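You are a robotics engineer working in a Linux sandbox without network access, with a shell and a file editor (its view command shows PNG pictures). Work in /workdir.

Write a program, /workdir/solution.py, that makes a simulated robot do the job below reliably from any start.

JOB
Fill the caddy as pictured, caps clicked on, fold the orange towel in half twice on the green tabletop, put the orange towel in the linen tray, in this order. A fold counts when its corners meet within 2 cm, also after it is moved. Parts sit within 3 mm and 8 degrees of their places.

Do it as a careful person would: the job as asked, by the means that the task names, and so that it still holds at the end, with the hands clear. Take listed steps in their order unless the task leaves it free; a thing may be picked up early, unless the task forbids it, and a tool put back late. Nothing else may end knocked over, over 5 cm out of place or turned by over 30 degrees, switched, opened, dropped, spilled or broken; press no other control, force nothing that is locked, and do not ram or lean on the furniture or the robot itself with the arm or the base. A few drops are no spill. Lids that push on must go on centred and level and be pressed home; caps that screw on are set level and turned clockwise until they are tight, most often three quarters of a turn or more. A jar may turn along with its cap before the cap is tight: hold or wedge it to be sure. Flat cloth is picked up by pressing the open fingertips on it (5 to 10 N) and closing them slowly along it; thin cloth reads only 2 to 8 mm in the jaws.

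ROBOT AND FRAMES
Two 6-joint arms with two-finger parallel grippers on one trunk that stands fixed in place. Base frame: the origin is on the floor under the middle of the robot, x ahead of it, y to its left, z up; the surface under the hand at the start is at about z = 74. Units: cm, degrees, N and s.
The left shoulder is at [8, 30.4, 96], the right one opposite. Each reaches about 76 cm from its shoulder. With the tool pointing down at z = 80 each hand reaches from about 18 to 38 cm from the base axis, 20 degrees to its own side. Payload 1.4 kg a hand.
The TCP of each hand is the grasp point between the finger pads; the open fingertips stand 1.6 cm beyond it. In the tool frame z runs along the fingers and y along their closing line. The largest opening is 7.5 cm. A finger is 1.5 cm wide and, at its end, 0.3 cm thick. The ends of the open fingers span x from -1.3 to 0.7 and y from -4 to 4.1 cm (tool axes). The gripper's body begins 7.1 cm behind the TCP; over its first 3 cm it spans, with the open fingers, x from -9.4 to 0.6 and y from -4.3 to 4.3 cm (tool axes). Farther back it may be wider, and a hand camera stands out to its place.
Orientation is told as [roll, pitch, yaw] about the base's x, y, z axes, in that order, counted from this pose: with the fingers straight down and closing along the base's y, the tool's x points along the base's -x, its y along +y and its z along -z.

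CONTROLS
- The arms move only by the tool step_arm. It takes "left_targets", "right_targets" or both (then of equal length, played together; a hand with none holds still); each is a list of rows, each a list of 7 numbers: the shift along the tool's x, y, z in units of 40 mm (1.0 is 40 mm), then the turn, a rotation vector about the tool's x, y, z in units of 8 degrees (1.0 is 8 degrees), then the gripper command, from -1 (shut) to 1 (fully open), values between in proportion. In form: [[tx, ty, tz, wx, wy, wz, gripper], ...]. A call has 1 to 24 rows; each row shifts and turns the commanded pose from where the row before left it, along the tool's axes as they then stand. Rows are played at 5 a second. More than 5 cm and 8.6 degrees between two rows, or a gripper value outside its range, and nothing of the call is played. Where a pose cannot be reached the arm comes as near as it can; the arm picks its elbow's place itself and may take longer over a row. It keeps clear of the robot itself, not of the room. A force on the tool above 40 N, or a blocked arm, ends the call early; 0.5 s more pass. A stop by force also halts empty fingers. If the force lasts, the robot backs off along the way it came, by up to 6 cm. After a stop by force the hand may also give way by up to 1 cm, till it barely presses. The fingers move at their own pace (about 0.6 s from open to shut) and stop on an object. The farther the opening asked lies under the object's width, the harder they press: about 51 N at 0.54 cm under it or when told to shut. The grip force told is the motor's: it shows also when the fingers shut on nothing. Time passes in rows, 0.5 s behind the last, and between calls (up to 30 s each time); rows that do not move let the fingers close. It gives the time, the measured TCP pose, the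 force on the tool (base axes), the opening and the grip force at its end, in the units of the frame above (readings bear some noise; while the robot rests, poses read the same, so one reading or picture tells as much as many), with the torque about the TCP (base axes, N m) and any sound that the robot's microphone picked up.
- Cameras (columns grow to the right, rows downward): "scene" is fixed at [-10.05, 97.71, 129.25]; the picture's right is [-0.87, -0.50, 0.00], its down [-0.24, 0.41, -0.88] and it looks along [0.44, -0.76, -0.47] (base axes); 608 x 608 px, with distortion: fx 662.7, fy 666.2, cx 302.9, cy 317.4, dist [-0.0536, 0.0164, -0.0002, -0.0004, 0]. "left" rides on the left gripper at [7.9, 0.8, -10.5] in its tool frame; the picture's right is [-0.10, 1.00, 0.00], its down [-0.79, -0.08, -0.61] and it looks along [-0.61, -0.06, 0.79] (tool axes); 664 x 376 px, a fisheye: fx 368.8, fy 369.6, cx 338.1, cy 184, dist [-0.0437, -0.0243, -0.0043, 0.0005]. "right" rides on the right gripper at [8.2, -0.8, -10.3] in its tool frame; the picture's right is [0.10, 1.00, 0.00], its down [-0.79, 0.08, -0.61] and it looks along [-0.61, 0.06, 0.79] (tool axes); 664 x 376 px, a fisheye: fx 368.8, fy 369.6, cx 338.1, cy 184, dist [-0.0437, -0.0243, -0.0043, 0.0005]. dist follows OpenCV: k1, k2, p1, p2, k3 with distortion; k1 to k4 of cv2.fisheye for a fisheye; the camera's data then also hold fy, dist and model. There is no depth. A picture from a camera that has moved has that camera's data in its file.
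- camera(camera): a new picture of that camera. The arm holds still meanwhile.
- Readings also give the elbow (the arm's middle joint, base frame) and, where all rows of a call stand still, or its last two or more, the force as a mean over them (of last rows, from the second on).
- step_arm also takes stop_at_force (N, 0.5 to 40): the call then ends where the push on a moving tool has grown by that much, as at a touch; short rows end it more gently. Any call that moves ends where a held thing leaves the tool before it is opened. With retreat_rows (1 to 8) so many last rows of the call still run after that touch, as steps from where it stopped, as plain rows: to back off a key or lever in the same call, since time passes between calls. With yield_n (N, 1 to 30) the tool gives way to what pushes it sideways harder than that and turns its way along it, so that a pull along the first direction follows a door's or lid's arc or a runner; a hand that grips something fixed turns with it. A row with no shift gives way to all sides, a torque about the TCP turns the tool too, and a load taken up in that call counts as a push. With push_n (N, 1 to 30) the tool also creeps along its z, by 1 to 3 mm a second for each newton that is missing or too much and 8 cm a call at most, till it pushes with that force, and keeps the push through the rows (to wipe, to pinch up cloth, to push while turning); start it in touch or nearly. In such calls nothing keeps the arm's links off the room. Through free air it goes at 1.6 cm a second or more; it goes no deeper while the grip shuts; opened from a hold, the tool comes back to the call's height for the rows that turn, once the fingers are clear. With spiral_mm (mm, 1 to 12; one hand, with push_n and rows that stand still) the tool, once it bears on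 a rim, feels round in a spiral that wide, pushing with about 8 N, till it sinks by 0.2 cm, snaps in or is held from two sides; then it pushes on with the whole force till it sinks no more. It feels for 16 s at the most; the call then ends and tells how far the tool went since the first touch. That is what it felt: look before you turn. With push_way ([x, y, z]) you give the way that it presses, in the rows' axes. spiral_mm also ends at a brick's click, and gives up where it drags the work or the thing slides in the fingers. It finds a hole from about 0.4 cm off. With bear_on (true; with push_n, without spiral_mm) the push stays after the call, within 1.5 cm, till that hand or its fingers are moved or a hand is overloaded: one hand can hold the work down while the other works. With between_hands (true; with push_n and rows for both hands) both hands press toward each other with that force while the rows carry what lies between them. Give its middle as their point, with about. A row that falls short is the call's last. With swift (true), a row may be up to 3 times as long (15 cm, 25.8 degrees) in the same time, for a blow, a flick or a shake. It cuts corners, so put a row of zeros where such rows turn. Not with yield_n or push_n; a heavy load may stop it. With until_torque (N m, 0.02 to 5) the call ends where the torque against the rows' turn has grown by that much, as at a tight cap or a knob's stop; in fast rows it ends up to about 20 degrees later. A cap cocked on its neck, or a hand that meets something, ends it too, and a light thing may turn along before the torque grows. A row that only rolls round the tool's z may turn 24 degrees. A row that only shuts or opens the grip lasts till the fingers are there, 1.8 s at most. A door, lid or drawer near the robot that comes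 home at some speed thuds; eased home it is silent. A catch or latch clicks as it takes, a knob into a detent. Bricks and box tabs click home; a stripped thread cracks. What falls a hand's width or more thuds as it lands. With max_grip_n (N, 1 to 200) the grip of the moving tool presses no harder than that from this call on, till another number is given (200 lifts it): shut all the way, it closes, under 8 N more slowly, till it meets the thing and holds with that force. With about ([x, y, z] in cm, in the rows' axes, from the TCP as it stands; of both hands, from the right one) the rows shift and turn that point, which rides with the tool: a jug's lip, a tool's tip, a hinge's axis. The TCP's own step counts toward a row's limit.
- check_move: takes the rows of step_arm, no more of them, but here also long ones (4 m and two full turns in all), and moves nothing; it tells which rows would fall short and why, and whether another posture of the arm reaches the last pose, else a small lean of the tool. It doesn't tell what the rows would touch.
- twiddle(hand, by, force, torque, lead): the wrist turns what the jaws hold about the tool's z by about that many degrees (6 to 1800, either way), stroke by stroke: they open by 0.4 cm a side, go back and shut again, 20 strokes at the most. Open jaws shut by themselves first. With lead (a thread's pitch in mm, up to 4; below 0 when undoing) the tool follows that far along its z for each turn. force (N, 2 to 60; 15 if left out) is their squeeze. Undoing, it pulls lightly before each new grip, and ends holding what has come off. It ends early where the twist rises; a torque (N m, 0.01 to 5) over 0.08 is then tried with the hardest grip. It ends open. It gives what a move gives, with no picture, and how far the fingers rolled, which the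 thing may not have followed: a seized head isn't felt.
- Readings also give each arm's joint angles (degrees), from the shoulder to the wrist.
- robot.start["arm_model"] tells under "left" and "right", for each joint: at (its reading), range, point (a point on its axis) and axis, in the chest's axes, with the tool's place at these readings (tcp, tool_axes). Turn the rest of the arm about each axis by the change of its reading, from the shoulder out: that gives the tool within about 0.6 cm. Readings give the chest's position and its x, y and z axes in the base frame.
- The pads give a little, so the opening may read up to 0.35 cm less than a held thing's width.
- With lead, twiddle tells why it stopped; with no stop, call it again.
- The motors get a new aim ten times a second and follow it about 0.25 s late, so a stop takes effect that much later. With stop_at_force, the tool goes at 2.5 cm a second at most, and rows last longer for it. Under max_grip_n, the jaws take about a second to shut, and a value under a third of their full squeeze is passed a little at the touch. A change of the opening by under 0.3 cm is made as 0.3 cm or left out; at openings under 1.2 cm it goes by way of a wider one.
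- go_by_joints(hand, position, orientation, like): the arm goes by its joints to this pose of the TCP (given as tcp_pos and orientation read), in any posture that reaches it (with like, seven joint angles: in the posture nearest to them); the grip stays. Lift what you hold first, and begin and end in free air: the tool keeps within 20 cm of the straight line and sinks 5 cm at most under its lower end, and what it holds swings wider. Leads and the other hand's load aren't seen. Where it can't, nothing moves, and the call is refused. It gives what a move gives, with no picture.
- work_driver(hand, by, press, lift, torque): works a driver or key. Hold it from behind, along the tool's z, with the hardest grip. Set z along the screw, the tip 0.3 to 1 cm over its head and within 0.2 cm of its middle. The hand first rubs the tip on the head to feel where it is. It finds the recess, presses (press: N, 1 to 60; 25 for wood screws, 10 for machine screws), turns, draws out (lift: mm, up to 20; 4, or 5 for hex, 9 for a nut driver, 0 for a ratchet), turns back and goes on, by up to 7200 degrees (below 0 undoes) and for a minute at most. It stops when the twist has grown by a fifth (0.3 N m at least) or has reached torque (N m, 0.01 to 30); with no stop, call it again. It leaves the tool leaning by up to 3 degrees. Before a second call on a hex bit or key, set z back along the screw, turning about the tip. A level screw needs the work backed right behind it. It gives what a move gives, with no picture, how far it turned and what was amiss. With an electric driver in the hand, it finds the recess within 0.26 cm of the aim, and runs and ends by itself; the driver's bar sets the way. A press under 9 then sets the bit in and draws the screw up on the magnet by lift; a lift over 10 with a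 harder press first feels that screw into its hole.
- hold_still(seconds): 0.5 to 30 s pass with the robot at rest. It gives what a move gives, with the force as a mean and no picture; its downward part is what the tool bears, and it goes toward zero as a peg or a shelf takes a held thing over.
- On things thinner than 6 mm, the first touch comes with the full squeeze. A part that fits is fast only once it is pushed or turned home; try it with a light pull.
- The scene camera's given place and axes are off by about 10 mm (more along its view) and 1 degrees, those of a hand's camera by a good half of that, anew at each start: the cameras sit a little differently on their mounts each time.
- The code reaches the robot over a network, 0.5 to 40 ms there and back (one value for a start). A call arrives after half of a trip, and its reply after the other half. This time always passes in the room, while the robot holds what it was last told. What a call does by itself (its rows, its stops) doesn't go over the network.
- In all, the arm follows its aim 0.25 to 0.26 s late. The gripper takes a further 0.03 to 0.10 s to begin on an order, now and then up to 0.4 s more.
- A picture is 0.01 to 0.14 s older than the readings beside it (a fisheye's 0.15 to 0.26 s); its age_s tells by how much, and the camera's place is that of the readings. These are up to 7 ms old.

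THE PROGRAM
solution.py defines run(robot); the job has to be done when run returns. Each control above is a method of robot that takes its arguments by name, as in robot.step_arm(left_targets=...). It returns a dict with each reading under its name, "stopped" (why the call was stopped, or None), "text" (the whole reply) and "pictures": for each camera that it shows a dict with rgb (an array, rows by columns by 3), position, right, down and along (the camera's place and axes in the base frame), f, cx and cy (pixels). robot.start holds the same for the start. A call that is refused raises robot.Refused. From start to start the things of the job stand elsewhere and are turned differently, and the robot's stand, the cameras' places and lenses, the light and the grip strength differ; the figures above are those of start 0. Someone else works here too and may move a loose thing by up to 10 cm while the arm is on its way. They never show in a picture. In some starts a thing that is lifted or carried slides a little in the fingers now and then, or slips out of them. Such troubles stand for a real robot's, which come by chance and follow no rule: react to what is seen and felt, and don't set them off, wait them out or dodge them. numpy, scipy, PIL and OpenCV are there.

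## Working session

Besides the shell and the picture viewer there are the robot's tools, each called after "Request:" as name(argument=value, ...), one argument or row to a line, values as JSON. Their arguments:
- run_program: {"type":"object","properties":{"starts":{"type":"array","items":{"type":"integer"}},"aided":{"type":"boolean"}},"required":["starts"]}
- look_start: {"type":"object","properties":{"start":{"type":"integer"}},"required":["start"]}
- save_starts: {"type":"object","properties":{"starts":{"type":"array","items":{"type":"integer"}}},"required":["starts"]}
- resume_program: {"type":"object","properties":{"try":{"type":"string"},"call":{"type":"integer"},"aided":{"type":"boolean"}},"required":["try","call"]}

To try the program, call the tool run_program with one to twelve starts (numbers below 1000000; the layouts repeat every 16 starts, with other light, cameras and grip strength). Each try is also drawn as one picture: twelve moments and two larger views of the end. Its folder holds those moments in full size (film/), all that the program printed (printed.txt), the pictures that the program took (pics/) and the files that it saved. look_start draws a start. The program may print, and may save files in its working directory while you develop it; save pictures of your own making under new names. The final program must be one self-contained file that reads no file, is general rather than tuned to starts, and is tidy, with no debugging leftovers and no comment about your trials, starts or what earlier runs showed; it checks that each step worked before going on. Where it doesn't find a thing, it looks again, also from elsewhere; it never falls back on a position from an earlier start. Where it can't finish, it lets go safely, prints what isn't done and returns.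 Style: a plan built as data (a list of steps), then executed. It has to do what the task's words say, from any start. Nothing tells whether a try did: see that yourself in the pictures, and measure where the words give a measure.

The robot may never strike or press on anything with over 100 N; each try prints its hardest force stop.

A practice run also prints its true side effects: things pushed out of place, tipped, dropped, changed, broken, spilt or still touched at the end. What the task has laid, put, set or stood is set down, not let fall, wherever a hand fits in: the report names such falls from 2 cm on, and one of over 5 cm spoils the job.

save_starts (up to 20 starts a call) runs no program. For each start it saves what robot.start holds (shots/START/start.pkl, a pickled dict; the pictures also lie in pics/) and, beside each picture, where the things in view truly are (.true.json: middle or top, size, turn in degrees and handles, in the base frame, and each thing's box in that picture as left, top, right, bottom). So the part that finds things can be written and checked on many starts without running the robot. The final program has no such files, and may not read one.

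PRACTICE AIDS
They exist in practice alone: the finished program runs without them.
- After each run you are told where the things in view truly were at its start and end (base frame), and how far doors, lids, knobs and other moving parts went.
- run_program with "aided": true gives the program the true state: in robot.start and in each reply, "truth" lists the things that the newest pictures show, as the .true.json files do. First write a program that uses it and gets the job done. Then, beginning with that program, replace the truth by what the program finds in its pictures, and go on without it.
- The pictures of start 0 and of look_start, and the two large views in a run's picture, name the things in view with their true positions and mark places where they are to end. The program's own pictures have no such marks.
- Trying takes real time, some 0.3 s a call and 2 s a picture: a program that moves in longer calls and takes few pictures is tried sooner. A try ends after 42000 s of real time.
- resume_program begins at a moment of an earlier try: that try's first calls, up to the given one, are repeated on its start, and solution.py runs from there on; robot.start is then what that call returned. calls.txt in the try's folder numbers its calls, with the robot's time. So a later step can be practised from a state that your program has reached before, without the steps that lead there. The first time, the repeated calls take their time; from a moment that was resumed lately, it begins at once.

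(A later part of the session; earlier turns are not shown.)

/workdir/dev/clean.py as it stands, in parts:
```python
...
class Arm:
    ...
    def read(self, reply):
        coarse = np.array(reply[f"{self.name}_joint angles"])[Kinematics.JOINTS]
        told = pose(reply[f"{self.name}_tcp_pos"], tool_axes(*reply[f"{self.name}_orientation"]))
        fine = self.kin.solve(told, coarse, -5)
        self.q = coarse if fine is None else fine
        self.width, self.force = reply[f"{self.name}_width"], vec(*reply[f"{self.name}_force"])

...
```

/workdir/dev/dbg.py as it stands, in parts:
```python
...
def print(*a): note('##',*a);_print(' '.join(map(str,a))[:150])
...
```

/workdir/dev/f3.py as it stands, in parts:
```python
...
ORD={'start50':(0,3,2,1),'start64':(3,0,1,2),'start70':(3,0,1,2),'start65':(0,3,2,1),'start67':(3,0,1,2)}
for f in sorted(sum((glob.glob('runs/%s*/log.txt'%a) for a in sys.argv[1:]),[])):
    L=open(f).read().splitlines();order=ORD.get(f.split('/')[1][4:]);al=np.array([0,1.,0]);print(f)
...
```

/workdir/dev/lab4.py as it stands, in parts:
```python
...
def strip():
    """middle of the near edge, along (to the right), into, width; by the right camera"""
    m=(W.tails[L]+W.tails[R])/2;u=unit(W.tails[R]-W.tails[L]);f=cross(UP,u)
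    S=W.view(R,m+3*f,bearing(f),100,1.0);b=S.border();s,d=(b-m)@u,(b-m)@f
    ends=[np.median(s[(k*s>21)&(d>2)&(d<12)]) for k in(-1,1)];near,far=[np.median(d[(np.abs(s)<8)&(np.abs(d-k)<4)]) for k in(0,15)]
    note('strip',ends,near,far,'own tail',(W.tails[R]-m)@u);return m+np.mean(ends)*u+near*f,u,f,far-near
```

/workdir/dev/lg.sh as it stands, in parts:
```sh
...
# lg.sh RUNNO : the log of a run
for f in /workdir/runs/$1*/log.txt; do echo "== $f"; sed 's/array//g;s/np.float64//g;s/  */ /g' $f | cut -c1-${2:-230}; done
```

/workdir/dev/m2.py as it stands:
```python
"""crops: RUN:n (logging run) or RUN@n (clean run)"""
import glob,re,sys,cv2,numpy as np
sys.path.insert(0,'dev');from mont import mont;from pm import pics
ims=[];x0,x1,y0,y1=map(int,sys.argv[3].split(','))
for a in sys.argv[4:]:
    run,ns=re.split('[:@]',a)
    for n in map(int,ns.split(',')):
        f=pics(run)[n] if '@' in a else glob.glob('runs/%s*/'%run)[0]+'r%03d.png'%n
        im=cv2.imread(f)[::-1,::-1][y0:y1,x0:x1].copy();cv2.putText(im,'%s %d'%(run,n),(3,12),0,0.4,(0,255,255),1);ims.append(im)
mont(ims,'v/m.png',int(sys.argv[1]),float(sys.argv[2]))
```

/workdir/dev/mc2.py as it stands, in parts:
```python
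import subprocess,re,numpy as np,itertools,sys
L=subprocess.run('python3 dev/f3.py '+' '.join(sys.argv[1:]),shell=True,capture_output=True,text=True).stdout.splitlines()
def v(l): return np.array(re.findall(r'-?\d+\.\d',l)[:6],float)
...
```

```bash
cd /workdir; grep -H "\] stack\|in tray\|patted" runs/092*/log.txt | sed 's/  */ /g;s/runs.//;s/.log.txt//' | cut -c1-190; python3 dev/m2.py 2 1.0 0,664,0,376 092_start82:357,358,359,360 092_start90:137,138
```

```text
092_start81: [203 c887] s42 patted MAX 1.3 39.6 19.8 74.3 | 39.6 20.1 76.4 | 39.1 21.0 75.5 | 39.0 20.9 75.0 sides 2.1 1.4 0.5 1.4 open 0.27 L 30.3 44.0 97.6 7.46 R 39.7 18.7 78.9 0.0
092_start81: [205 c901] stack left 4 [40.76 21.97] 19.7 [ 0. 10. -70.25]
092_start81: [206 c903] stack left 8 [40.76 21.97] 19.7 [ 0. 0. -70.25]
092_start81: [207 c905] stack left 0 [40.76 21.97] 19.7 [ 0. 22. -70.25]
092_start81: [212 c922] s43 in tray MAX 1.5 52.2 -10.6 74.8 | 52.4 -11.1 77.0 | 51.3 -10.1 76.0 | 51.5 -10.3 75.4 sides 2.3 1.8 0.7 1.0 open 0.26 L 30.2 44.0 97.6 7.46 R 55.9 -34.4 78.9 5.5
092_start81: [214 c936] stack right 4 [54.76 -9.57] 22.3 [ 0. 20. -97.67]
092_start81: [215 c938] stack right 8 [54.76 -9.57] 22.3 [ 0. -20. -17.67]
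092_start81: [216 c940] stack right 0 [54.76 -9.57] 22.3 [ 0. 22. -82.67]
092_start81: [278 c1268] s64 patted MAX 1.7 45.8 21.2 75.5 | 44.4 21.6 74.9 | 44.9 20.4 74.3 | 45.9 20.9 76.2 sides 1.6 1.4 2.2 0.8 open 0.27 L 30.1 44.2 97.5 7.47 R 44.4 20.1 79.6 0.0
092_start81: [368 c1775] s100 patted MAX 1.1 43.8 21.1 74.3 | 43.6 21.1 77.0 | 43.8 22.2 75.6 | 43.5 21.8 75.1 sides 2.7 1.8 0.7 1.1 open 0.27 L 30.2 44.1 97.4 7.5 R 42.8 20.0 79.2 0.0
092_start81: [370 c1789] stack left 4 [44.93 22.65] -0.6 [ 0. 10. -90.62]
092_start81: [371 c1791] stack left 8 [44.93 22.65] -0.6 [ 0. 0. -90.62]
092_start81: [372 c1793] stack left 0 [44.93 22.65] -0.6 [ 0. 22. -90.62]
092_start81: [376 c1808] s101 in tray MAX 1.4 43.5 -11.8 74.7 | 43.3 -12.8 77.6 | 43.3 -11.4 76.2 | 43.0 -11.6 75.6 sides 3.1 2.0 0.7 1.0 open 0.26 L 30.2 44.2 97.5 7.5 R 37.4 -34.8 79.7 5.5
092_start81: [378 c1822] stack right 4 [ 46.26 -11.64] -1.1 [ 0. 10. -91.1]
092_start81: [379 c1824] stack right 8 [ 46.26 -11.64] -1.1 [ 0. 0. -91.1]
092_start81: [380 c1826] stack right 0 [ 46.26 -11.64] -1.1 [ 0. 22. -91.1]
092_start82: [287 c1344] s71 patted MAX 1.5 44.6 9.4 74.3 | 45.2 9.0 75.8 | 44.8 9.7 75.4 | 44.3 10.2 75.1 sides 1.7 0.9 0.8 1.2 open 0.27 L 30.2 44.1 97.7 7.5 R 43.9 8.7 79.6 0.0
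092_start82: [289 c1357] stack left 4 [45.77 11.08] -1.7 [ 0. 10. -91.72]
092_start82: [290 c1359] stack left 8 [45.77 11.08] -1.7 [ 0. 0. -91.72]
092_start82: [291 c1361] stack left 0 [45.77 11.08] -1.7 [ 0. 22. -91.72]
092_start82: [295 c1377] s72 in tray MAX 1.3 44.1 -24.7 74.7 | 44.3 -25.1 76.3 | 43.7 -24.0 76.0 | 43.4 -24.1 75.5 sides 1.7 1.3 0.6 1.2 open 0.26 L 30.2 44.0 97.2 7.5 R 38.4 -46.9 79.7 5.46
092_start82: [297 c1391] stack right 4 [ 46.91 -23.57] -0.2 [ 0. 10. -90.23]
092_start82: [298 c1393] stack right 8 [ 46.91 -23.57] -0.2 [ 0. 0. -90.23]
092_start82: [299 c1395] stack right 0 [ 46.91 -23.57] -0.2 [ 0. 22. -90.23]
092_start82: [348 c1659] s90 patted MAX 1.5 43.1 8.5 76.1 | 43.6 9.1 74.3 | 43.7 9.7 75.0 | 42.2 9.5 76.3 sides 2.0 0.9 2.0 1.4 open 0.27 L 30.2 44.0 97.4 7.5 R 42.4 8.2 79.7 0.0
092_start82: [350 c1672] stack left 4 [44.34 10.88] -0.6 [ 0. 10. -90.59]
092_start82: [351 c1674] stack left 8 [44.34 10.88] -0.6 [ 0. 0. -90.59]
092_start82: [352 c1676] stack left 0 [44.34 10.88] -0.6 [ 0. 22. -90.59]
092_start82: [356 c1692] s91 in tray MAX 2.5 43.7 -27.3 76.3 | 43.6 -24.8 74.7 | 43.9 -26.0 75.5 | 42.3 -25.7 76.7 sides 3.0 1.5 2.0 2.2 open 0.26 L 30.2 44.0 97.3 7.5 R 37.7 -47.5 79.9 5.52
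092_start82: [358 c1706] stack right 4 [ 45.6 -24.02] 0.7 [ 0. 10. -89.34]
092_start82: [359 c1708] stack right 8 [ 45.6 -24.02] 0.7 [ 0. 0. -89.34]
092_start82: [360 c1710] stack right 0 [ 45.6 -24.02] 0.7 [ 0. 22. -89.34]
092_start83: [238 c981] s43 patted MAX 1.3 46.2 9.8 74.3 | 46.0 9.3 76.5 | 45.7 10.4 75.6 | 46.2 10.6 75.1 sides 2.3 1.5 0.7 1.1 open 0.26 L 30.3 43.9 97.4 7.46 R 45.7 7.6 79.8 0.0
092_start83: [240 c994] stack left 4 [47.63 10.13] 0.7 [ 0. 0. -89.33]
092_start83: [241 c996] stack left 8 [47.63 10.13] 0.7 [ 0. -10. -89.33]
092_start83: [242 c998] stack left 0 [47.63 10.13] 0.7 [ -0. 12. -89.33]
092_start83: [246 c1014] s44 in tray MAX 0.9 49.3 -24.0 74.7 | 49.1 -24.6 77.0 | 48.8 -23.7 76.1 | 49.2 -23.8 75.6 sides 2.4 1.3 0.6 0.9 open 0.25 L 30.3 44.1 97.6 7.46 R 43.1 -47.6 79.5 5.4
092_start83: [248 c1028] stack right 4 [ 50.12 -24. ] 3.7 [ 0. 10. -86.31]
092_start83: [249 c1030] stack right 8 [ 50.12 -24. ] 3.7 [ 0. 10. -101.31]
092_start83: [250 c1032] stack right 0 [ 50.12 -24. ] 3.7 [ 0. 22. -86.31]
092_start83: [312 c1386] s71 patted MAX 1.6 45.1 10.3 74.6 | 45.1 10.0 75.2 | 45.3 9.2 76.1 | 45.4 8.7 74.3 sides 0.7 1.2 1.9 1.7 open 0.26 L 30.4 44.1 97.8 7.5 R 44.7 7.3 80.2 0.0
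092_start83: [314 c1399] stack left 4 [46.3 9.71] 0.0 [ 0. 10. -90.]
092_start83: [315 c1401] stack left 8 [46.3 9.71] 0.0 [ -0. -10. -90.]
092_start83: [316 c1403] stack left 0 [46.3 9.71] 0.0 [ 0. 12. -90.]
092_start83: [320 c1419] s72 in tray MAX 1.4 47.4 -23.9 75.3 | 47.7 -24.2 75.8 | 47.9 -25.2 76.6 | 47.6 -24.6 74.8 sides 0.7 1.3 1.9 0.9 open 0.26 L 30.3 44.1 97.6 7.5 R 41.5 -48.5 79.4 5.48
092_start83: [322 c1433] stack right 4 [ 48.48 -24.65] 3.4 [ 0. 10. -86.61]
092_start83: [323 c1435] stack right 8 [ 48.48 -24.65] 3.4 [ 0. 0. -86.61]
092_start83: [324 c1437] stack right 0 [ 48.48 -24.65] 3.4 [ 0. 22. -86.61]
092_start86: [127 c423] s8 patted MAX 1.4 48.1 7.2 75.0 | 47.9 7.5 75.5 | 47.9 6.1 76.1 | 48.2 6.3 74.4 sides 0.6 1.5 1.7 1.1 open 0.27 L 30.2 44.1 97.6 7.46 R 46.1 4.4 79.4 0.0
092_start86: [129 c436] stack left 4 [48.18 6.74] -5.8 [ 0. 0. -95.83]
092_start86: [130 c438] stack left 8 [48.18 6.74] -5.8 [ 0. -10. -80.83]
092_start86: [131 c440] stack left 0 [48.18 6.74] -5.8 [ 0. 22. -110.83]
092_start86: [135 c456] s9 in tray MAX 1.5 46.0 -26.6 75.5 | 46.1 -26.3 76.1 | 46.3 -27.8 76.5 | 46.1 -26.9 74.9 sides 0.7 1.6 1.8 0.7 open 0.26 L 30.1 44.0 97.5 7.46 R 36.4 -49.4 79.1 5.54
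092_start86: [137 c470] stack right 4 [ 46.62 -27.24] -4.0 [ 0. 10. -94.01]
092_start86: [138 c472] stack right 8 [ 46.62 -27.24] -4.0 [ 0. 0. -94.01]
092_start86: [139 c474] stack right 0 [ 46.62 -27.24] -4.0 [ 0. 22. -94.01]
092_start86: [263 c1192] s63 patted MAX 1.6 47.3 6.4 76.3 | 47.8 5.8 74.3 | 47.6 7.4 74.8 | 47.5 7.2 75.8 sides 2.1 1.7 1.0 1.0 open 0.27 L 29.9 43.9 97.4 7.5 R 46.2 4.5 80.3 0.0
092_start86: [265 c1205] stack left 4 [48.06 6.5 ] -5.9 [ 0. 0. -95.95]
092_start86: [266 c1207] stack left 8 [48.06 6.5 ] -5.9 [ 0. -10. -80.95]
092_start86: [267 c1209] stack left 0 [48.06 6.5 ] -5.9 [ 0. 22. -110.95]
092_start86: [271 c1225] s64 in tray MAX 1.3 45.0 -27.8 76.7 | 45.3 -27.3 74.7 | 45.1 -26.5 75.3 | 45.1 -26.8 76.3 sides 2.1 1.0 1.0 1.1 open 0.26 L 30.2 44.1 97.5 7.5 R 36.1 -50.2 79.8 5.54
092_start86: [273 c1239] stack right 4 [ 46.23 -27.75] -4.2 [ 0. 10. -94.24]
092_start86: [274 c1241] stack right 8 [ 46.23 -27.75] -4.2 [ 0. 0. -94.24]
092_start86: [275 c1243] stack right 0 [ 46.23 -27.75] -4.2 [ 0. 22. -94.24]
092_start90: [127 c415] s8 patted MAX 1.5 48.4 9.5 74.9 | 48.5 9.9 75.4 | 48.8 8.4 76.2 | 48.7 8.7 74.4 sides 0.6 1.7 1.8 1.0 open 0.27 L 30.3 44.2 97.7 7.5 R 47.3 8.0 80.4 0.0
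092_start90: [129 c428] stack left 4 [49.19 10.27] 0.0 [ 0. 0. -90.]
092_start90: [130 c430] stack left 8 [49.19 10.27] 0.0 [ 0. -20. -90.]
092_start90: [131 c432] stack left 0 [49.19 10.27] 0.0 [ 0. 12. -90.]
092_start90: [135 c448] s9 in tray MAX 1.9 51.2 -24.5 75.4 | 51.5 -24.3 76.0 | 51.6 -26.0 76.7 | 51.3 -24.1 74.8 sides 0.7 1.8 2.7 0.7 open 0.26 L 30.3 44.1 97.5 7.5 R 43.0 -46.7 79.7 5.5
092_start90: [137 c462] stack right 4 [ 51.02 -23.29] 0.4 [ 0. 10. -89.55]
092_start90: [138 c464] stack right 8 [ 51.02 -23.29] 0.4 [ 0. 10. -104.55]
092_start90: [139 c466] stack right 0 [ 51.02 -23.29] 0.4 [ 0. 22. -89.55]
092_start90: [348 c1615] s91 patted MAX 2.1 49.2 7.3 75.9 | 47.8 8.4 74.3 | 47.8 8.5 74.9 | 48.2 9.1 76.1 sides 2.4 0.6 1.4 2.1 open 0.27 L 30.0 44.2 97.4 7.5 R 47.0 7.1 80.0 0.0
092_start90: [407 c1932] s111 patted MAX 1.2 48.1 10.1 75.7 | 47.7 10.0 75.0 | 48.1 8.9 74.3 | 48.4 9.0 76.5 sides 0.8 1.4 2.2 1.4 open 0.27 L 30.2 44.2 97.5 7.5 R 46.7 8.6 80.0 0.0
092_start90: [409 c1945] stack left 4 [48.77 10.93] -1.9 [ 0. 0. -91.87]
092_start90: [410 c1947] stack left 8 [48.77 10.93] -1.9 [ 0. -20. -91.87]
092_start90: [411 c1949] stack left 0 [48.77 10.93] -1.9 [ 0. 12. -91.87]
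092_start90: [415 c1965] s112 in tray MAX 1.8 47.8 -23.5 76.2 | 47.6 -23.7 75.5 | 48.3 -24.1 74.7 | 48.5 -25.2 77.0 sides 0.8 1.1 2.6 2.0 open 0.26 L 30.3 44.1 97.6 7.5 R 42.8 -47.2 80.0 5.5
092_start90: [417 c1979] stack right 4 [ 50.41 -23.51] 0.5 [ 0. 10. -89.46]
092_start90: [418 c1981] stack right 8 [ 50.41 -23.51] 0.5 [ 0. 10. -104.46]
092_start90: [419 c1983] stack right 0 [ 50.41 -23.51] 0.5 [ -0. 22. -89.46]
```

View /workdir/v/m.png

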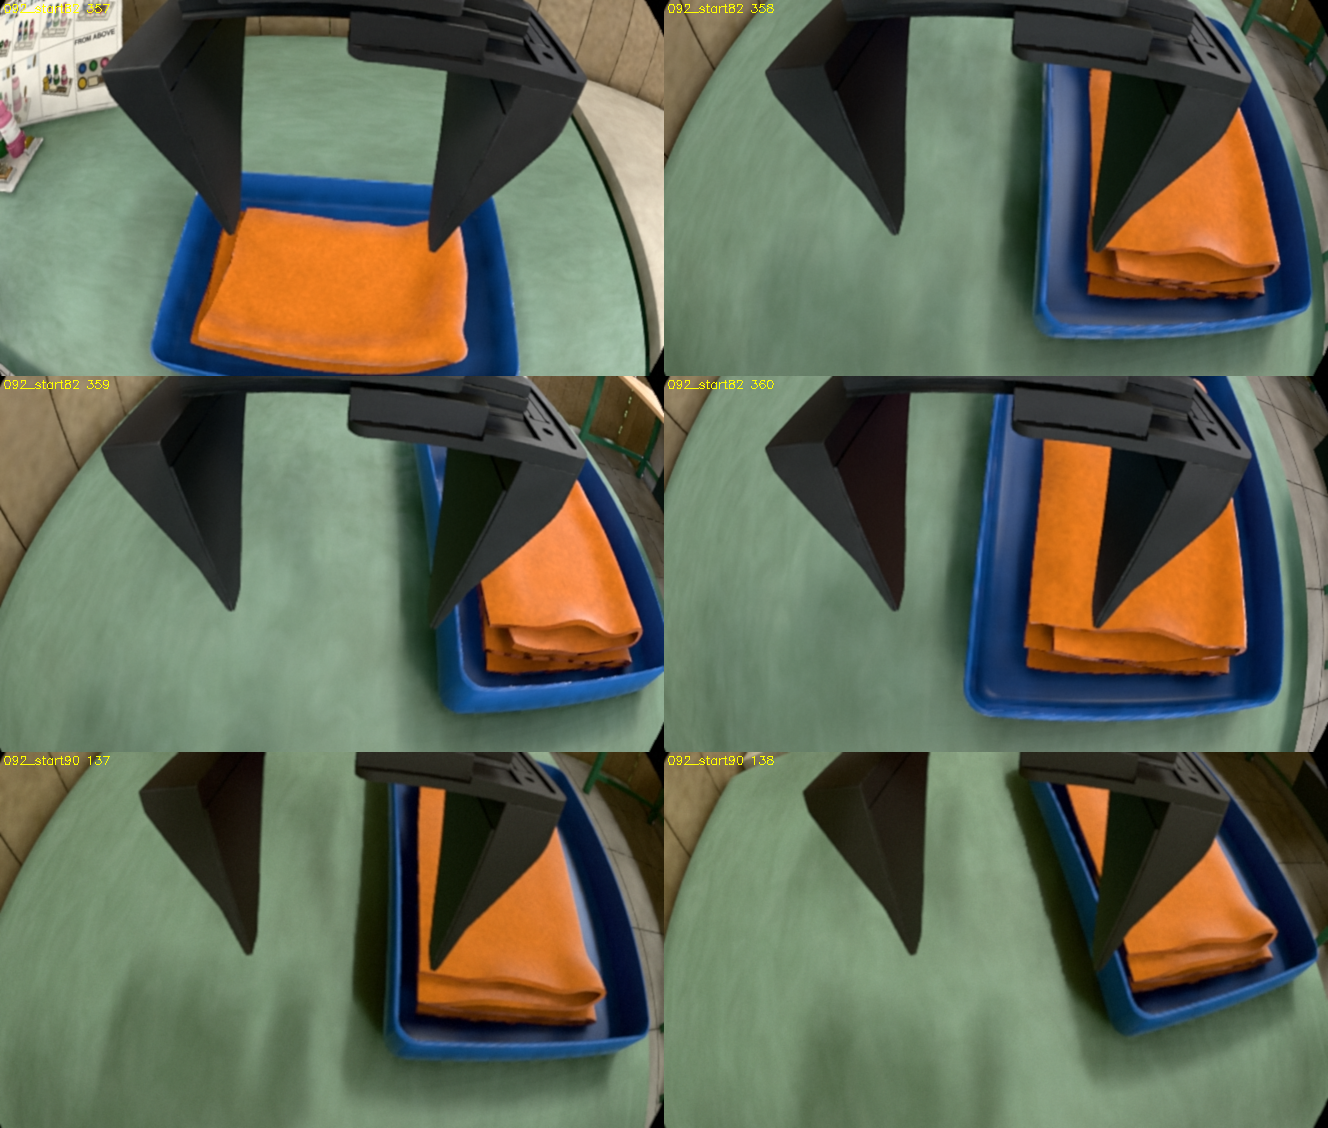

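```bash
cd /workdir; cat > dev/f4.py <<'E'
"""spine grip width against shear in the tray"""
import glob,re,sys,subprocess,numpy as np
for f in sorted(sum((glob.glob('runs/%s*/log.txt'%a) for a in sys.argv[1:]),[])):
    run=f.split('/')[1]
    out=subprocess.run(['python3','dev/f3.py',run],capture_output=True,text=True).stdout.splitlines()
    g=lambda l:np.array(l.split('along')[1].split('lat')[0].split(),float)
    sp=[g(l) for l in out if l.strip().startswith('spine')];tr=[g(l) for l in out if l.strip().startswith('in tray')]
    L=open(f).read().splitlines();w=[]
    for i,l in enumerate(L):
        if '] spine' in l:
            p=[x for x in L[:i] if 'pinched' in x][-1];t=[x for x in L[:i] if '] tray' in x][-1];r=[x for x in L[:i] if '] rectangle' in x][-1]
            w.append((p.split()[-1],p.split()[-2],p.split()[0]+p.split()[1],re.sub(' +',' ',p.split('right')[1].split(']')[0]),'STOP' in L[i-2], re.sub(' +',' ',r.split(']')[-1].replace('np.float64',''))[:9], re.sub(' +',' ',l.split(' R ')[1])))
    for a,b,c in zip(sp,tr,w): print(run,(b-a).round(1),*c)
E
python3 dev/f4.py 078 081 086 087 088 089 091 092
```

```text
078_start50 [-0.3 -0.2 -0.2] 1.18 0 [15c546]  [38.09 -4.22 False  (26.4943 38.6 -4.2 76.3 1.18
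081_start70 [-0.8 -0.6 -0.4] 0.91 0 [158c551]  [ 38.48 -12.91 False  (27.3, 1 38.6 -13.1 76.1 0.91
086_start65 [-0.9 -0.7 -0.7] 1.25 0 [167c694]  [40.21 -0.03 False  (27.0253 40.5 0.2 76.2 1.25
086_start67 [-0.2 -0.3 -0.1] 1.33 0 [169c548]  [ 42.15 -11.44 False  (26.3, 1 42.0 -11.6 76.1 1.33
087_start68 [-1.3 -1.3 -1.2] 1.19 0 [160c632]  [38.26 -8.72 False  (26.3, 1 38.2 -8.9 76.3 1.19
088_start72 [-0.8 -0.9 -1. ] 0.93 0 [332c1520]  [39.2 0.07 False  (27.5798 39.3 -0.1 76.0 0.93
088_start75 [-0.9 -0.7 -0.4] 1.5 0 [180c573]  [39.07 -5.71 False  (25.8, 1 38.9 -5.5 76.0 1.5
089_start73 [-0.3 -0.8 -0.7] 0.86 0 [174c567]  [38.33 -2.24 False  (27.4221 38.5 -2.3 76.0 0.86
089_start76 [-0.2 -0.3 -0.5] 0.9 0 [151c532]  [ 39.63 -13.57 False  (26.9025 39.6 -13.7 76.1 0.9
089_start78 [-0.4 -1.  -0.6] 1.12 0 [211c824]  [36.91 -5.39 False  (26.4354 37.2 -5.4 76.0 1.12
089_start79 [-0.6 -0.2 -0.3] 0.96 0 [209c854]  [37.67 -6.37 False  (26.6894 37.7 -6.3 75.9 0.96
091_start108 [-2.4 -2.  -1.8] 1.46 0 [180c670]  [ 38.87 -13.87 False  (26.6313 38.7 -13.6 76.2 1.46
091_start85 [-0.7 -0.5 -0.5] 0.97 0 [166c580]  [37.92 1.36 False  (27.6478 38.4 1.1 76.2 0.97
091_start87 [-0.2  0.1  0.1] 0.9 0 [176c645]  [40.11 -9.05 False  (26.9353 40.4 -9.4 75.9 0.9
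091_start88 [-0.6 -0.3 -0.5] 0.91 0 [171c667]  [38.06 -0.81 False  (27.0993 38.5 -0.6 76.2 0.91
092_start81 [-0.7 -0.5 -0.6] 0.85 0 [212c922]  [40.65 0.19 False  (26.7266 41.1 -0.2 75.9 0.85
092_start81 [-0.6 -0.7 -0.8] 0.89 0 [376c1808]  [37.12 2.75 False  (27.1854 37.3 2.8 76.0 0.89
092_start82 [-0.3  0.3 -0.1] 0.87 0 [295c1377]  [37.78 -8.93 False  (26.8, 1 38.0 -9.0 75.9 0.87
092_start82 [-1.8 -1.2 -1.8] 1.12 0 [356c1692]  [37.49 -9.06 False  (25.8, 1 37.7 -8.9 76.1 1.12
092_start83 [-0.6 -0.3 -0.1] 1.1 0 [246c1014]  [40.42 -9.93 False  (26.5851 40.4 -10.0 76.0 1.1
092_start83 [-0.9 -0.8 -1. ] 0.86 0 [320c1419]  [ 39.1 -10.34 False  (26.4750 39.3 -10.8 75.8 0.86
092_start86 [-0.6 -0.4 -0.5] 1.05 0 [135c456]  [ 38.96 -12.49 False  (26.5216 38.9 -12.5 75.9 1.05
092_start86 [-0.9 -1.  -1. ] 0.9 0 [271c1225]  [ 38.78 -12.68 False  (26.5483 38.5 -12.7 76.0 0.9
092_start90 [-1.2 -1.3 -1.5] 1.36 0 [135c448]  [41.75 -9.47 False  (26.8, 1 41.9 -9.3 76.2 1.36
092_start90 [-0.7 -0.6 -1.1] 0.88 0 [415c1965]  [40.86 -8.94 False  (27.3, 1 41.1 -9.0 76.1 0.88
```

```bash
cd /workdir; grep -H -A1 "\] ## " runs/08[6-9]*/log.txt runs/09[12]*/log.txt | grep -v "^--" | sed 's/runs.//;s/.log.txt//;s/  */ /g' | cut -c1-190 | grep -v "left: \[\]"
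```

```text
086_start65: [169 c708] ## put the tray back: the tray does not move
086_start65- [169 c708] slide_tray:2443 < put_back:2458 < attempt:2507
086_start65: [170 c711] ## put the tray back: the tray does not move
086_start65- [170 c711] slide_tray:2443 < put_back:2458 < attempt:2507
086_start65: [176 c730] ## left: ['put the tray back']
086_start67: [13 c37] ## green bottle: stopped in row 5 (left hand): the held thing left the tool; the commanded pose is now the measured one
086_start67- [17 c50] took 3.63 [4.01 1.38 0.17] [ 0.08 -10.27 11.28] [ 0. -10. 0.06] [ 0.05 -0.01 -0.12]
086_start67: [49 c145] ## pink cap: it does not show where it was
086_start67- [55 c160] took 2.59 [2.07 2.55 0.31] [ 0.05 -10.35 -67.72] [ 0. -10. -9.98] [ 0. 0.05 -0.25]
086_start67: [79 c235] ## soap: it does not go in
086_start67- [83 c247] took 4.96 [1.85 0.4 1.79] [ 0.23 -15.1 2.01] [ -0. -15. 0.05] [ 0.03 0.03 -0.12]
086_start67: [98 c290] ## brush: the arm did not follow
086_start67- [101 c301] took 2.29 [2.95 1.52 2.32] [ 0.3 29.75 -54.1 ] [ 0. 30. -90.02] [ 0.21 -0.1 -0.17]
087_start68: [64 c183] ## brush: stopped in row 7 (left hand): the held thing left the tool; the commanded pose is now the measured one
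087_start68- [68 c198] took 2.3 [5.42 1.31 1.8 ] [ -8.58 -30.03 -62.09] [ -8. -30. 90.25] [-0.21 0.23 -0.36]
088_start72: [11 c34] ## green bottle: it does not show where it was
088_start72- [14 c41] took 3.62 [3.05 1.51 0.35] [ 0.26 -14.85 7.71] [ 0. -15. 10.16] [-0.13 -0.05 -0.16]
088_start72: [133 c456] ## fold the towel again: the towel's edges do not meet
088_start72- [133 c456] inspect_end:2400 < fold_across:2434 < attempt:2538
088_start72: [220 c945] ## fold the towel again: the towel's edges do not meet
088_start72- [220 c945] inspect_end:2400 < fold_across:2419 < attempt:2538
088_start72: [266 c1206] ## fold the towel again: the towel's edges do not meet
088_start72- [266 c1206] inspect_end:2400 < take_middle_of:2405 < fold_across:2420 < attempt:2538
088_start72: [288 c1312] ## spread the towel: the arm did not follow
088_start72- [288 c1312] send:414 < play:431 < steer:1908 < carry:2178 < trail:2225 < spread:2298 < attempt:2538
088_start72: [295 c1348] ## spread the towel: the right hand gets no hold of the towel
088_start72- [295 c1348] take_end:2166 < take_tail:2256 < spread:2299 < attempt:2538
088_start72: [299 c1363] ## spread the towel: the left hand cannot reach [35.2 28.3 79.7]
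088_start72- [299 c1363] leant_out:1873 < steer:1889 < hover:1937 < take_corner:2137 < take_first:2283 < spread:2293 < attempt:2538
088_start72: [338 c1549] ## coin holder: stopped in row 3 (left hand): the held thing left the tool; the commanded pose is now the measured one
088_start72: [339 c1559] ## coin holder: it has been moved
088_start72- [342 c1566] took 2.92 [1.55 7.98 0.37] [ 1.16 -11.96 -21.1 ] [ -0. -10. 1.16] [ 0.48 -0.46 -0.06]
088_start75: [9 c25] ## blue bottle: the left hand cannot reach [62.3 39. 82.5]
088_start75- [13 c36] took 3.65 [2.37 3.07 0.65] [ 0.18 -25.97 51.38] [ -0. -25. 10.13] [ 0.04 -0.09 -0.21]
088_start75: [77 c225] ## soap: it does not go in
088_start75- [81 c237] took 4.96 [3.88 0.4 1.76] [ 0.33 -20.4 31.72] [ 0. -20. 0.79] [-0. 0.03 -0.29]
088_start75: [97 c285] ## soap: it does not go in
088_start75- [101 c297] took 3.47 [5.42 0.73 1.98] [ -8.05 -29.85 -58.47] [ -8. -30. 90.86] [-0.12 0.1 -0.2 ]
088_start75: [116 c336] ## mug: it has been moved
088_start75- [119 c344] took 4.84 [5.59 1.53 0.02] [ -0.07 -19.91 0.11] [ -0. -20. 9.98] [-0.14 -0.03 -0.07]
089_start73: [28 c81] ## blue cap: it has been moved
089_start73- [31 c89] took 2.62 [2.26 2.57 0.48] [ 0.26 -35.04 21.35] [ 0. -35. -0.13] [-0.14 0.1 -0.05]
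089_start73: [64 c188] ## brush: the left hand cannot reach [58.7 25.5 85.8]
089_start73- [68 c199] took 2.13 [1.5 1.86 1.54] [ -7.74 -45.55 -21.17] [ -8. -45. 89.87] [ 0.47 -0.08 -0.06]
089_start73: [69 c202] ## brush: the left hand cannot reach [58.6 25.6 86.1]
089_start73- [73 c213] took 2.35 [6.06 0.6 1.63] [ 8.55 -25. -20.92] [ 8. -25. -90.16] [-0.21 -0.17 -0.59]
089_start73: [89 c262] ## brush: it does not go in
089_start73- [93 c274] took 2.31 [3.96 1.31 2.16] [ -7.82 -30.05 -20.49] [ -8. -30. 89.86] [-0.18 -0.05 -0.09]
089_start73: [94 c279] ## brush: the left hand cannot reach [58.6 25.5 83.7]
089_start73- [98 c290] took 2.29 [1.5 1.86 2.34] [ -7.61 -45.19 -20. ] [ -8. -45. 89.85] [-0.05 -0.01 -0.08]
089_start73: [99 c294] ## brush: the left hand cannot reach [58.6 25.3 85.8]
089_start73- [103 c305] took 2.33 [5.85 0.6 2.43] [ 8.18 -24.51 -20.63] [ 8. -25. -90.13] [ 0.04 0.15 -0.24]
089_start76: [11 c33] ## green bottle: it does not show where it was
089_start76- [11 c33] ASTRAY ["left hand out of reach, approached as far as the arm can: row 4 (row 4: the arm would meet the robot's body; short by 0.2 cm and 6.0 degrees)"] [array([ -4.85,
089_start76: [11 c33] ## green bottle: the arm did not follow
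089_start76- [11 c33] ASTRAY ["left hand out of reach, approached as far as the arm can: row 1 (row 1: the arm would meet the robot's body; short by 0.3 cm and 6.0 degrees)"] [array([ -5.11,
089_start76: [11 c33] ## green bottle: the arm did not follow
089_start76- [14 c46] took 3.64 [2.1 1.36 0.47] [ 0.1 -9.74 58.95] [ 0. -10. -0.08] [-0.2 -0.05 -0.05]
089_start76: [28 c88] ## blue cap: it does not show where it was
089_start76- [34 c102] took 2.58 [1.57 2.63 0.53] [ 1.93 -10.04 -90.41] [ 0. -10. 0.03] [ 0.01 -0.28 0.13]
089_start76: [87 c256] ## coin: it sits askew
089_start76- [90 c263] took 0.46 [1.04 1.2 1.09] [ -2.37 -49.82 6.11] [ 0. -50. 0.35] [-0.03 -0.14 -0.04]
089_start76: [158 c567] ## coin holder: stopped in row 10 (left hand): the held thing left the tool; the commanded pose is now the measured one
089_start76: [159 c573] ## coin holder: the hand has no room to take it
089_start76: [159 c573] ## coin holder: the hand has no room to take it
089_start76: [159 c573] ## coin holder: the hand has no room to take it
089_start76: [159 c573] ## coin holder: the hand has no room to take it
089_start76: [159 c573] ## coin holder: the hand has no room to take it
089_start76: [159 c573] ## put the coin holder back: the coin holder could not be moved
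089_start76- [159 c573] shift_holder:1486 < put_back:1501 < attempt:2545
089_start76: [159 c573] ## coin holder: the hand has no room to take it
089_start76: [159 c573] ## coin holder: the hand has no room to take it
089_start76: [159 c573] ## coin holder: the hand has no room to take it
089_start76: [159 c573] ## coin holder: the hand has no room to take it
089_start76: [159 c573] ## coin holder: the hand has no room to take it
089_start76: [159 c573] ## coin holder: the hand has no room to take it
089_start76: [159 c573] ## put the coin holder back: the coin holder could not be moved
089_start76- [159 c573] shift_holder:1486 < put_back:1501 < attempt:2545
089_start76: [159 c573] ## left: ['put the coin holder back']
089_start78: [3 c12] ## blue bottle: it does not show where it was
089_start78: [4 c15] ## blue bottle: it does not show where it was
089_start78- [6 c20] ASTRAY ["left hand out of reach, approached as far as the arm can: row 6 (row 6: the arm would meet the robot's body; short by 0.5 cm and 0.0 degrees)"] [array([-0.31, 1
089_start78: [6 c20] ## blue bottle: the arm did not follow
089_start78- [9 c30] took 3.65 [2.42 3.28 0.23] [ 0.29 0.51 -41.41] [ 0. 0. 10.09] [-0.22 -0.16 -0.24]
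089_start78: [75 c221] ## soap: it does not go in
089_start78- [79 c233] took 4.92 [1.7 0.4 2.04] [ -0.14 -20.52 58.63] [ -0. -20. -0.05] [ 0.05 0.07 -0.04]
089_start78: [174 c632] ## fold the towel again: the towel's edges do not meet
089_start78- [174 c632] inspect_end:2404 < fold_across:2423 < attempt:2545
089_start79: [68 c196] ## mug: it has been moved
089_start79- [71 c204] took 4.84 [5.59 1.49 0.03] [ -0.51 -20.22 6. ] [ 0. -20. 10.] [-0.05 0.2 -0.12]
089_start79: [144 c513] ## fold the towel again: the towel's edges do not meet
089_start79- [144 c513] inspect_end:2404 < take_middle_of:2409 < fold_across:2424 < attempt:2545
089_start79: [169 c636] ## spread the towel: the arm did not follow
089_start79- [169 c636] send:414 < play:431 < pinch:1946 < take_tip:2160 < <genexpr>:2168 < take_end:2168 < take_tail:2259 < spread:2302 < attempt:2545
091_start108: [132 c438] ## fold the towel again: the towel's edges do not meet
091_start108- [132 c438] judge:2415 < inspect_end:2470 < fold_across:2490 < attempt:2612
091_start85: [69 c211] ## soap: it does not show where it was
091_start85- [72 c218] took 3.43 [2.86 0.73 1.45] [ -8.3 -31.1 27.66] [ -8. -30. 88.79] [ 0.19 -0.08 0.07]
091_start87: [4 c14] ## blue bottle: it has been moved
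091_start87- [7 c22] took 3.63 [1.56 3.07 0.27] [ -0.25 -24.92 11.42] [ 0. -25. 0.03] [-0.14 -0.08 -0.07]
091_start87: [34 c96] ## blue cap: it has been moved
091_start87- [37 c104] took 2.58 [1.58 2.58 0.46] [ 0.17 -29.7 -40.26] [ 0. -30. 0.04] [-0.12 -0.07 -0.08]
091_start87: [72 c209] ## brush: the left hand cannot reach [56.4 20.7 81.3]
091_start87- [76 c220] took 2.35 [6.29 0.6 1.87] [ 7.9 -25.38 -40.62] [ 8. -25. -89.93] [-0.02 0.1 -0.24]
091_start87: [92 c262] ## coin: the fingers missed it
091_start87- [95 c273] took 0.21 [6.31 1.2 0.86] [ 0.08 -29.99 23.35] [ 0. -50. 0.05] [-0.03 -0.02 -0.1 ]
091_start88: [11 c35] ## green bottle: it does not show where it was
091_start88- [14 c42] took 3.65 [3.05 1.51 0.35] [ 0.04 -14.95 6.02] [ 0. -15. 10.05] [ 0.06 0.01 -0.01]
091_start88: [101 c289] ## coin holder: stopped in row 15 (left hand): the held thing left the tool; the commanded pose is now the measured one
091_start88- [105 c301] took 2.93 [4.29 1.58 0.39] [ 0.04 -5.21 -23.1 ] [ 0. -5. 0.86] [-0.02 -0.22 0.03]
092_start80: [57 c170] ## soap: stopped in row 6 (left hand): the held thing left the tool; the commanded pose is now the measured one
092_start80- [61 c181] took 4.96 [1.71 0.41 1.76] [ -0.18 -30.77 -5.76] [ 0. -30. -1.14] [-0.07 0.01 -0.18]
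092_start80: [75 c219] ## mug: it does not show where it was
092_start80- [78 c226] took 4.76 [0.85 1.41 1.78] [-0.14 20.25 -0.7 ] [ 0. 20. 110.] [-0.13 0.11 -0.2 ]
092_start80: [173 c679] ## fold the towel again: the towel's edges do not meet
092_start80- [173 c679] judge:2418 < inspect_end:2472 < take_middle_of:2478 < fold_across:2493 < attempt:2648
092_start80: [186 c742] ## spread the towel: something is in the left hand's way
092_start80- [186 c742] steer:1950 < carry:2223 < lay_out:2279 < seek_long_edge:2355 < spread:2333 < attempt:2648
092_start80: [194 c786] ## spread the towel: something is in the left hand's way
092_start80- [194 c786] steer:1950 < carry:2223 < lay_out:2279 < seek_long_edge:2355 < spread:2333 < attempt:2648
092_start80: [202 c830] ## spread the towel: something is in the left hand's way
092_start80- [202 c830] steer:1950 < carry:2223 < lay_out:2279 < seek_long_edge:2355 < spread:2333 < attempt:2648
092_start80: [221 c941] ## spread the towel: something is in the left hand's way
092_start80- [221 c941] steer:1950 < carry:2223 < lay_out:2279 < seek_long_edge:2355 < spread:2333 < attempt:2648
092_start80: [234 c1018] ## spread the towel: the arm did not follow
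092_start80- [234 c1018] send:414 < play:431 < pinch:1987 < take_tip:2202 < <genexpr>:2210 < take_end:2210 < take_tail:2301 < seek_long_edge:2348 < spread:2333 < attempt:2648
092_start80: [239 c1041] ## spread the towel: the arm did not follow
092_start80- [239 c1041] send:414 < play:431 < pinch:1987 < take_tip:2202 < <genexpr>:2210 < take_end:2210 < take_first:2329 < spread:2332 < attempt:2648
092_start80: [243 c1059] ## spread the towel: the arm did not follow
092_start80- [243 c1059] send:414 < play:431 < steer:1951 < hover:1981 < take_tip:2196 < <genexpr>:2210 < take_end:2210 < take_first:2329 < spread:2332 < attempt:2648
092_start80: [247 c1076] ## spread the towel: the arm did not follow
092_start80- [247 c1076] send:414 < play:431 < steer:1951 < hover:1981 < take_tip:2196 < <genexpr>:2210 < take_end:2210 < take_first:2329 < spread:2332 < attempt:2648
092_start80: [255 c1110] ## left: ['spread the towel', 'fold the towel once', 'fold the towel again', 'put the towel in the tray', 'see that it lies folded']
092_start81: [27 c80] ## blue cap: the arm did not follow
092_start81- [30 c90] took 2.59 [1.57 2.91 0.99] [ -0.54 5.01 -52.03] [ -0. 5. -79.99] [-0.13 0.15 -0.23]
092_start81: [216 c940] ## see that it lies folded: forced
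092_start81- [216 c940] check_in_tray:2612 < attempt:2648
092_start81: [227 c992] ## spread the towel: the right hand gets no hold of the towel
092_start81- [227 c992] take_end:2211 < take_tail:2301 < seek_long_edge:2348 < spread:2333 < attempt:2648
092_start81: [234 c1025] ## spread the towel: the right hand gets no hold of the towel
092_start81- [234 c1025] take_end:2211 < take_tail:2301 < seek_long_edge:2348 < spread:2333 < attempt:2648
092_start81: [279 c1277] ## fold the towel again: the towel's edges do not meet
092_start81- [279 c1277] judge:2418 < inspect_end:2472 < fold_across:2507 < attempt:2648
092_start82: [5 c16] ## blue bottle: stopped in row 5 (left hand): the held thing left the tool; the commanded pose is now the measured one
092_start82- [9 c30] took 3.64 [4.01 3.18 0.15] [ 0.48 -10.05 -9.66] [ 0. -10. -0.12] [-0. -0.08 -0.25]
092_start82: [25 c76] ## pink bottle: stopped in row 5 (left hand): the held thing left the tool; the commanded pose is now the measured one
092_start82- [29 c90] took 3.64 [4.01 1.38 0.32] [ 0.01 -9.57 21.48] [ -0. -10. 0.03] [-0.04 -0.05 -0.07]
092_start82: [44 c136] ## green cap: it has been moved
092_start82- [47 c144] took 2.63 [2.34 2.63 0.03] [ 0.04 -9.51 -8.43] [ 0. -10. -0.] [-0.29 -0.01 -0.08]
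092_start82: [220 c950] ## spread the towel: the towel will not spread
092_start82- [220 c950] seek_long_edge:2364 < spread:2333 < attempt:2648
092_start82: [299 c1395] ## see that it lies folded: forced
092_start82- [299 c1395] check_in_tray:2612 < attempt:2648
092_start83: [71 c214] ## soap: it does not go in
092_start83- [72 c217] ASTRAY ["left hand out of reach, approached as far as the arm can: row 7 (row 7: the arm would meet the robot's body; short by 0.4 cm and 0.0 degrees)"] [array([-0.03,
092_start83: [72 c217] ## soap: the arm did not follow
092_start83- [75 c227] took 3.43 [3.56 0.73 2.07] [ -9.61 -29.95 99.63] [ -8. -30. 89.63] [-0.05 0.35 0.09]
092_start83: [82 c247] ## brush: the arm did not follow
092_start83- [85 c258] took 2.31 [2.95 1.52 2.33] [ 0.54 30.05 -54.14] [ 0. 30. -90.4] [ 0.05 -0.07 -0.11]
092_start83: [163 c555] ## fold the towel again: the towel's edges do not meet
092_start83- [163 c555] judge:2418 < inspect_end:2472 < take_middle_of:2478 < fold_across:2493 < attempt:2648
092_start83: [176 c619] ## spread the towel: the arm did not follow
092_start83- [176 c619] send:414 < play:431 < pinch:1987 < take_tip:2202 < <genexpr>:2210 < take_end:2210 < take_tail:2301 < seek_long_edge:2348 < spread:2333 < attempt:2648
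092_start83: [250 c1032] ## see that it lies folded: forced
092_start83- [250 c1032] check_in_tray:2612 < attempt:2648
092_start86: [139 c474] ## see that it lies folded: forced
092_start86- [139 c474] check_in_tray:2612 < attempt:2648
092_start86: [151 c529] ## spread the towel: the right hand cannot reach [32.4 20.2 78.6]
092_start86- [151 c529] along:296 < line:303 < move:437 < pinch:1986 < take_tip:2202 < <genexpr>:2210 < take_end:2210 < take_tail:2301 < seek_long_edge:2348 < spread:2333 < attempt:2648
092_start86: [204 c861] ## fold the towel again: the towel's edges do not meet
092_start86- [204 c861] judge:2418 < inspect_end:2472 < fold_across:2492 < attempt:2648
092_start90: [139 c466] ## see that it lies folded: forced
092_start90- [139 c466] check_in_tray:2612 < attempt:2648
092_start90: [150 c519] ## spread the towel: the right hand gets no hold of the towel
092_start90- [150 c519] take_end:2211 < take_tail:2301 < seek_long_edge:2348 < spread:2333 < attempt:2648
092_start90: [218 c897] ## fold the towel again: the towel's edges do not meet
092_start90- [218 c897] judge:2418 < inspect_end:2472 < take_middle_of:2478 < fold_across:2493 < attempt:2648
092_start90: [349 c1624] ## fold the towel again: the towel's edges do not meet
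092_start90- [349 c1624] judge:2418 < inspect_end:2472 < fold_across:2507 < attempt:2648
092_start90: [356 c1653] ## spread the towel: the right hand gets no hold of the towel
092_start90- [356 c1653] take_end:2211 < take_tail:2301 < seek_long_edge:2348 < spread:2333 < attempt:2648
```

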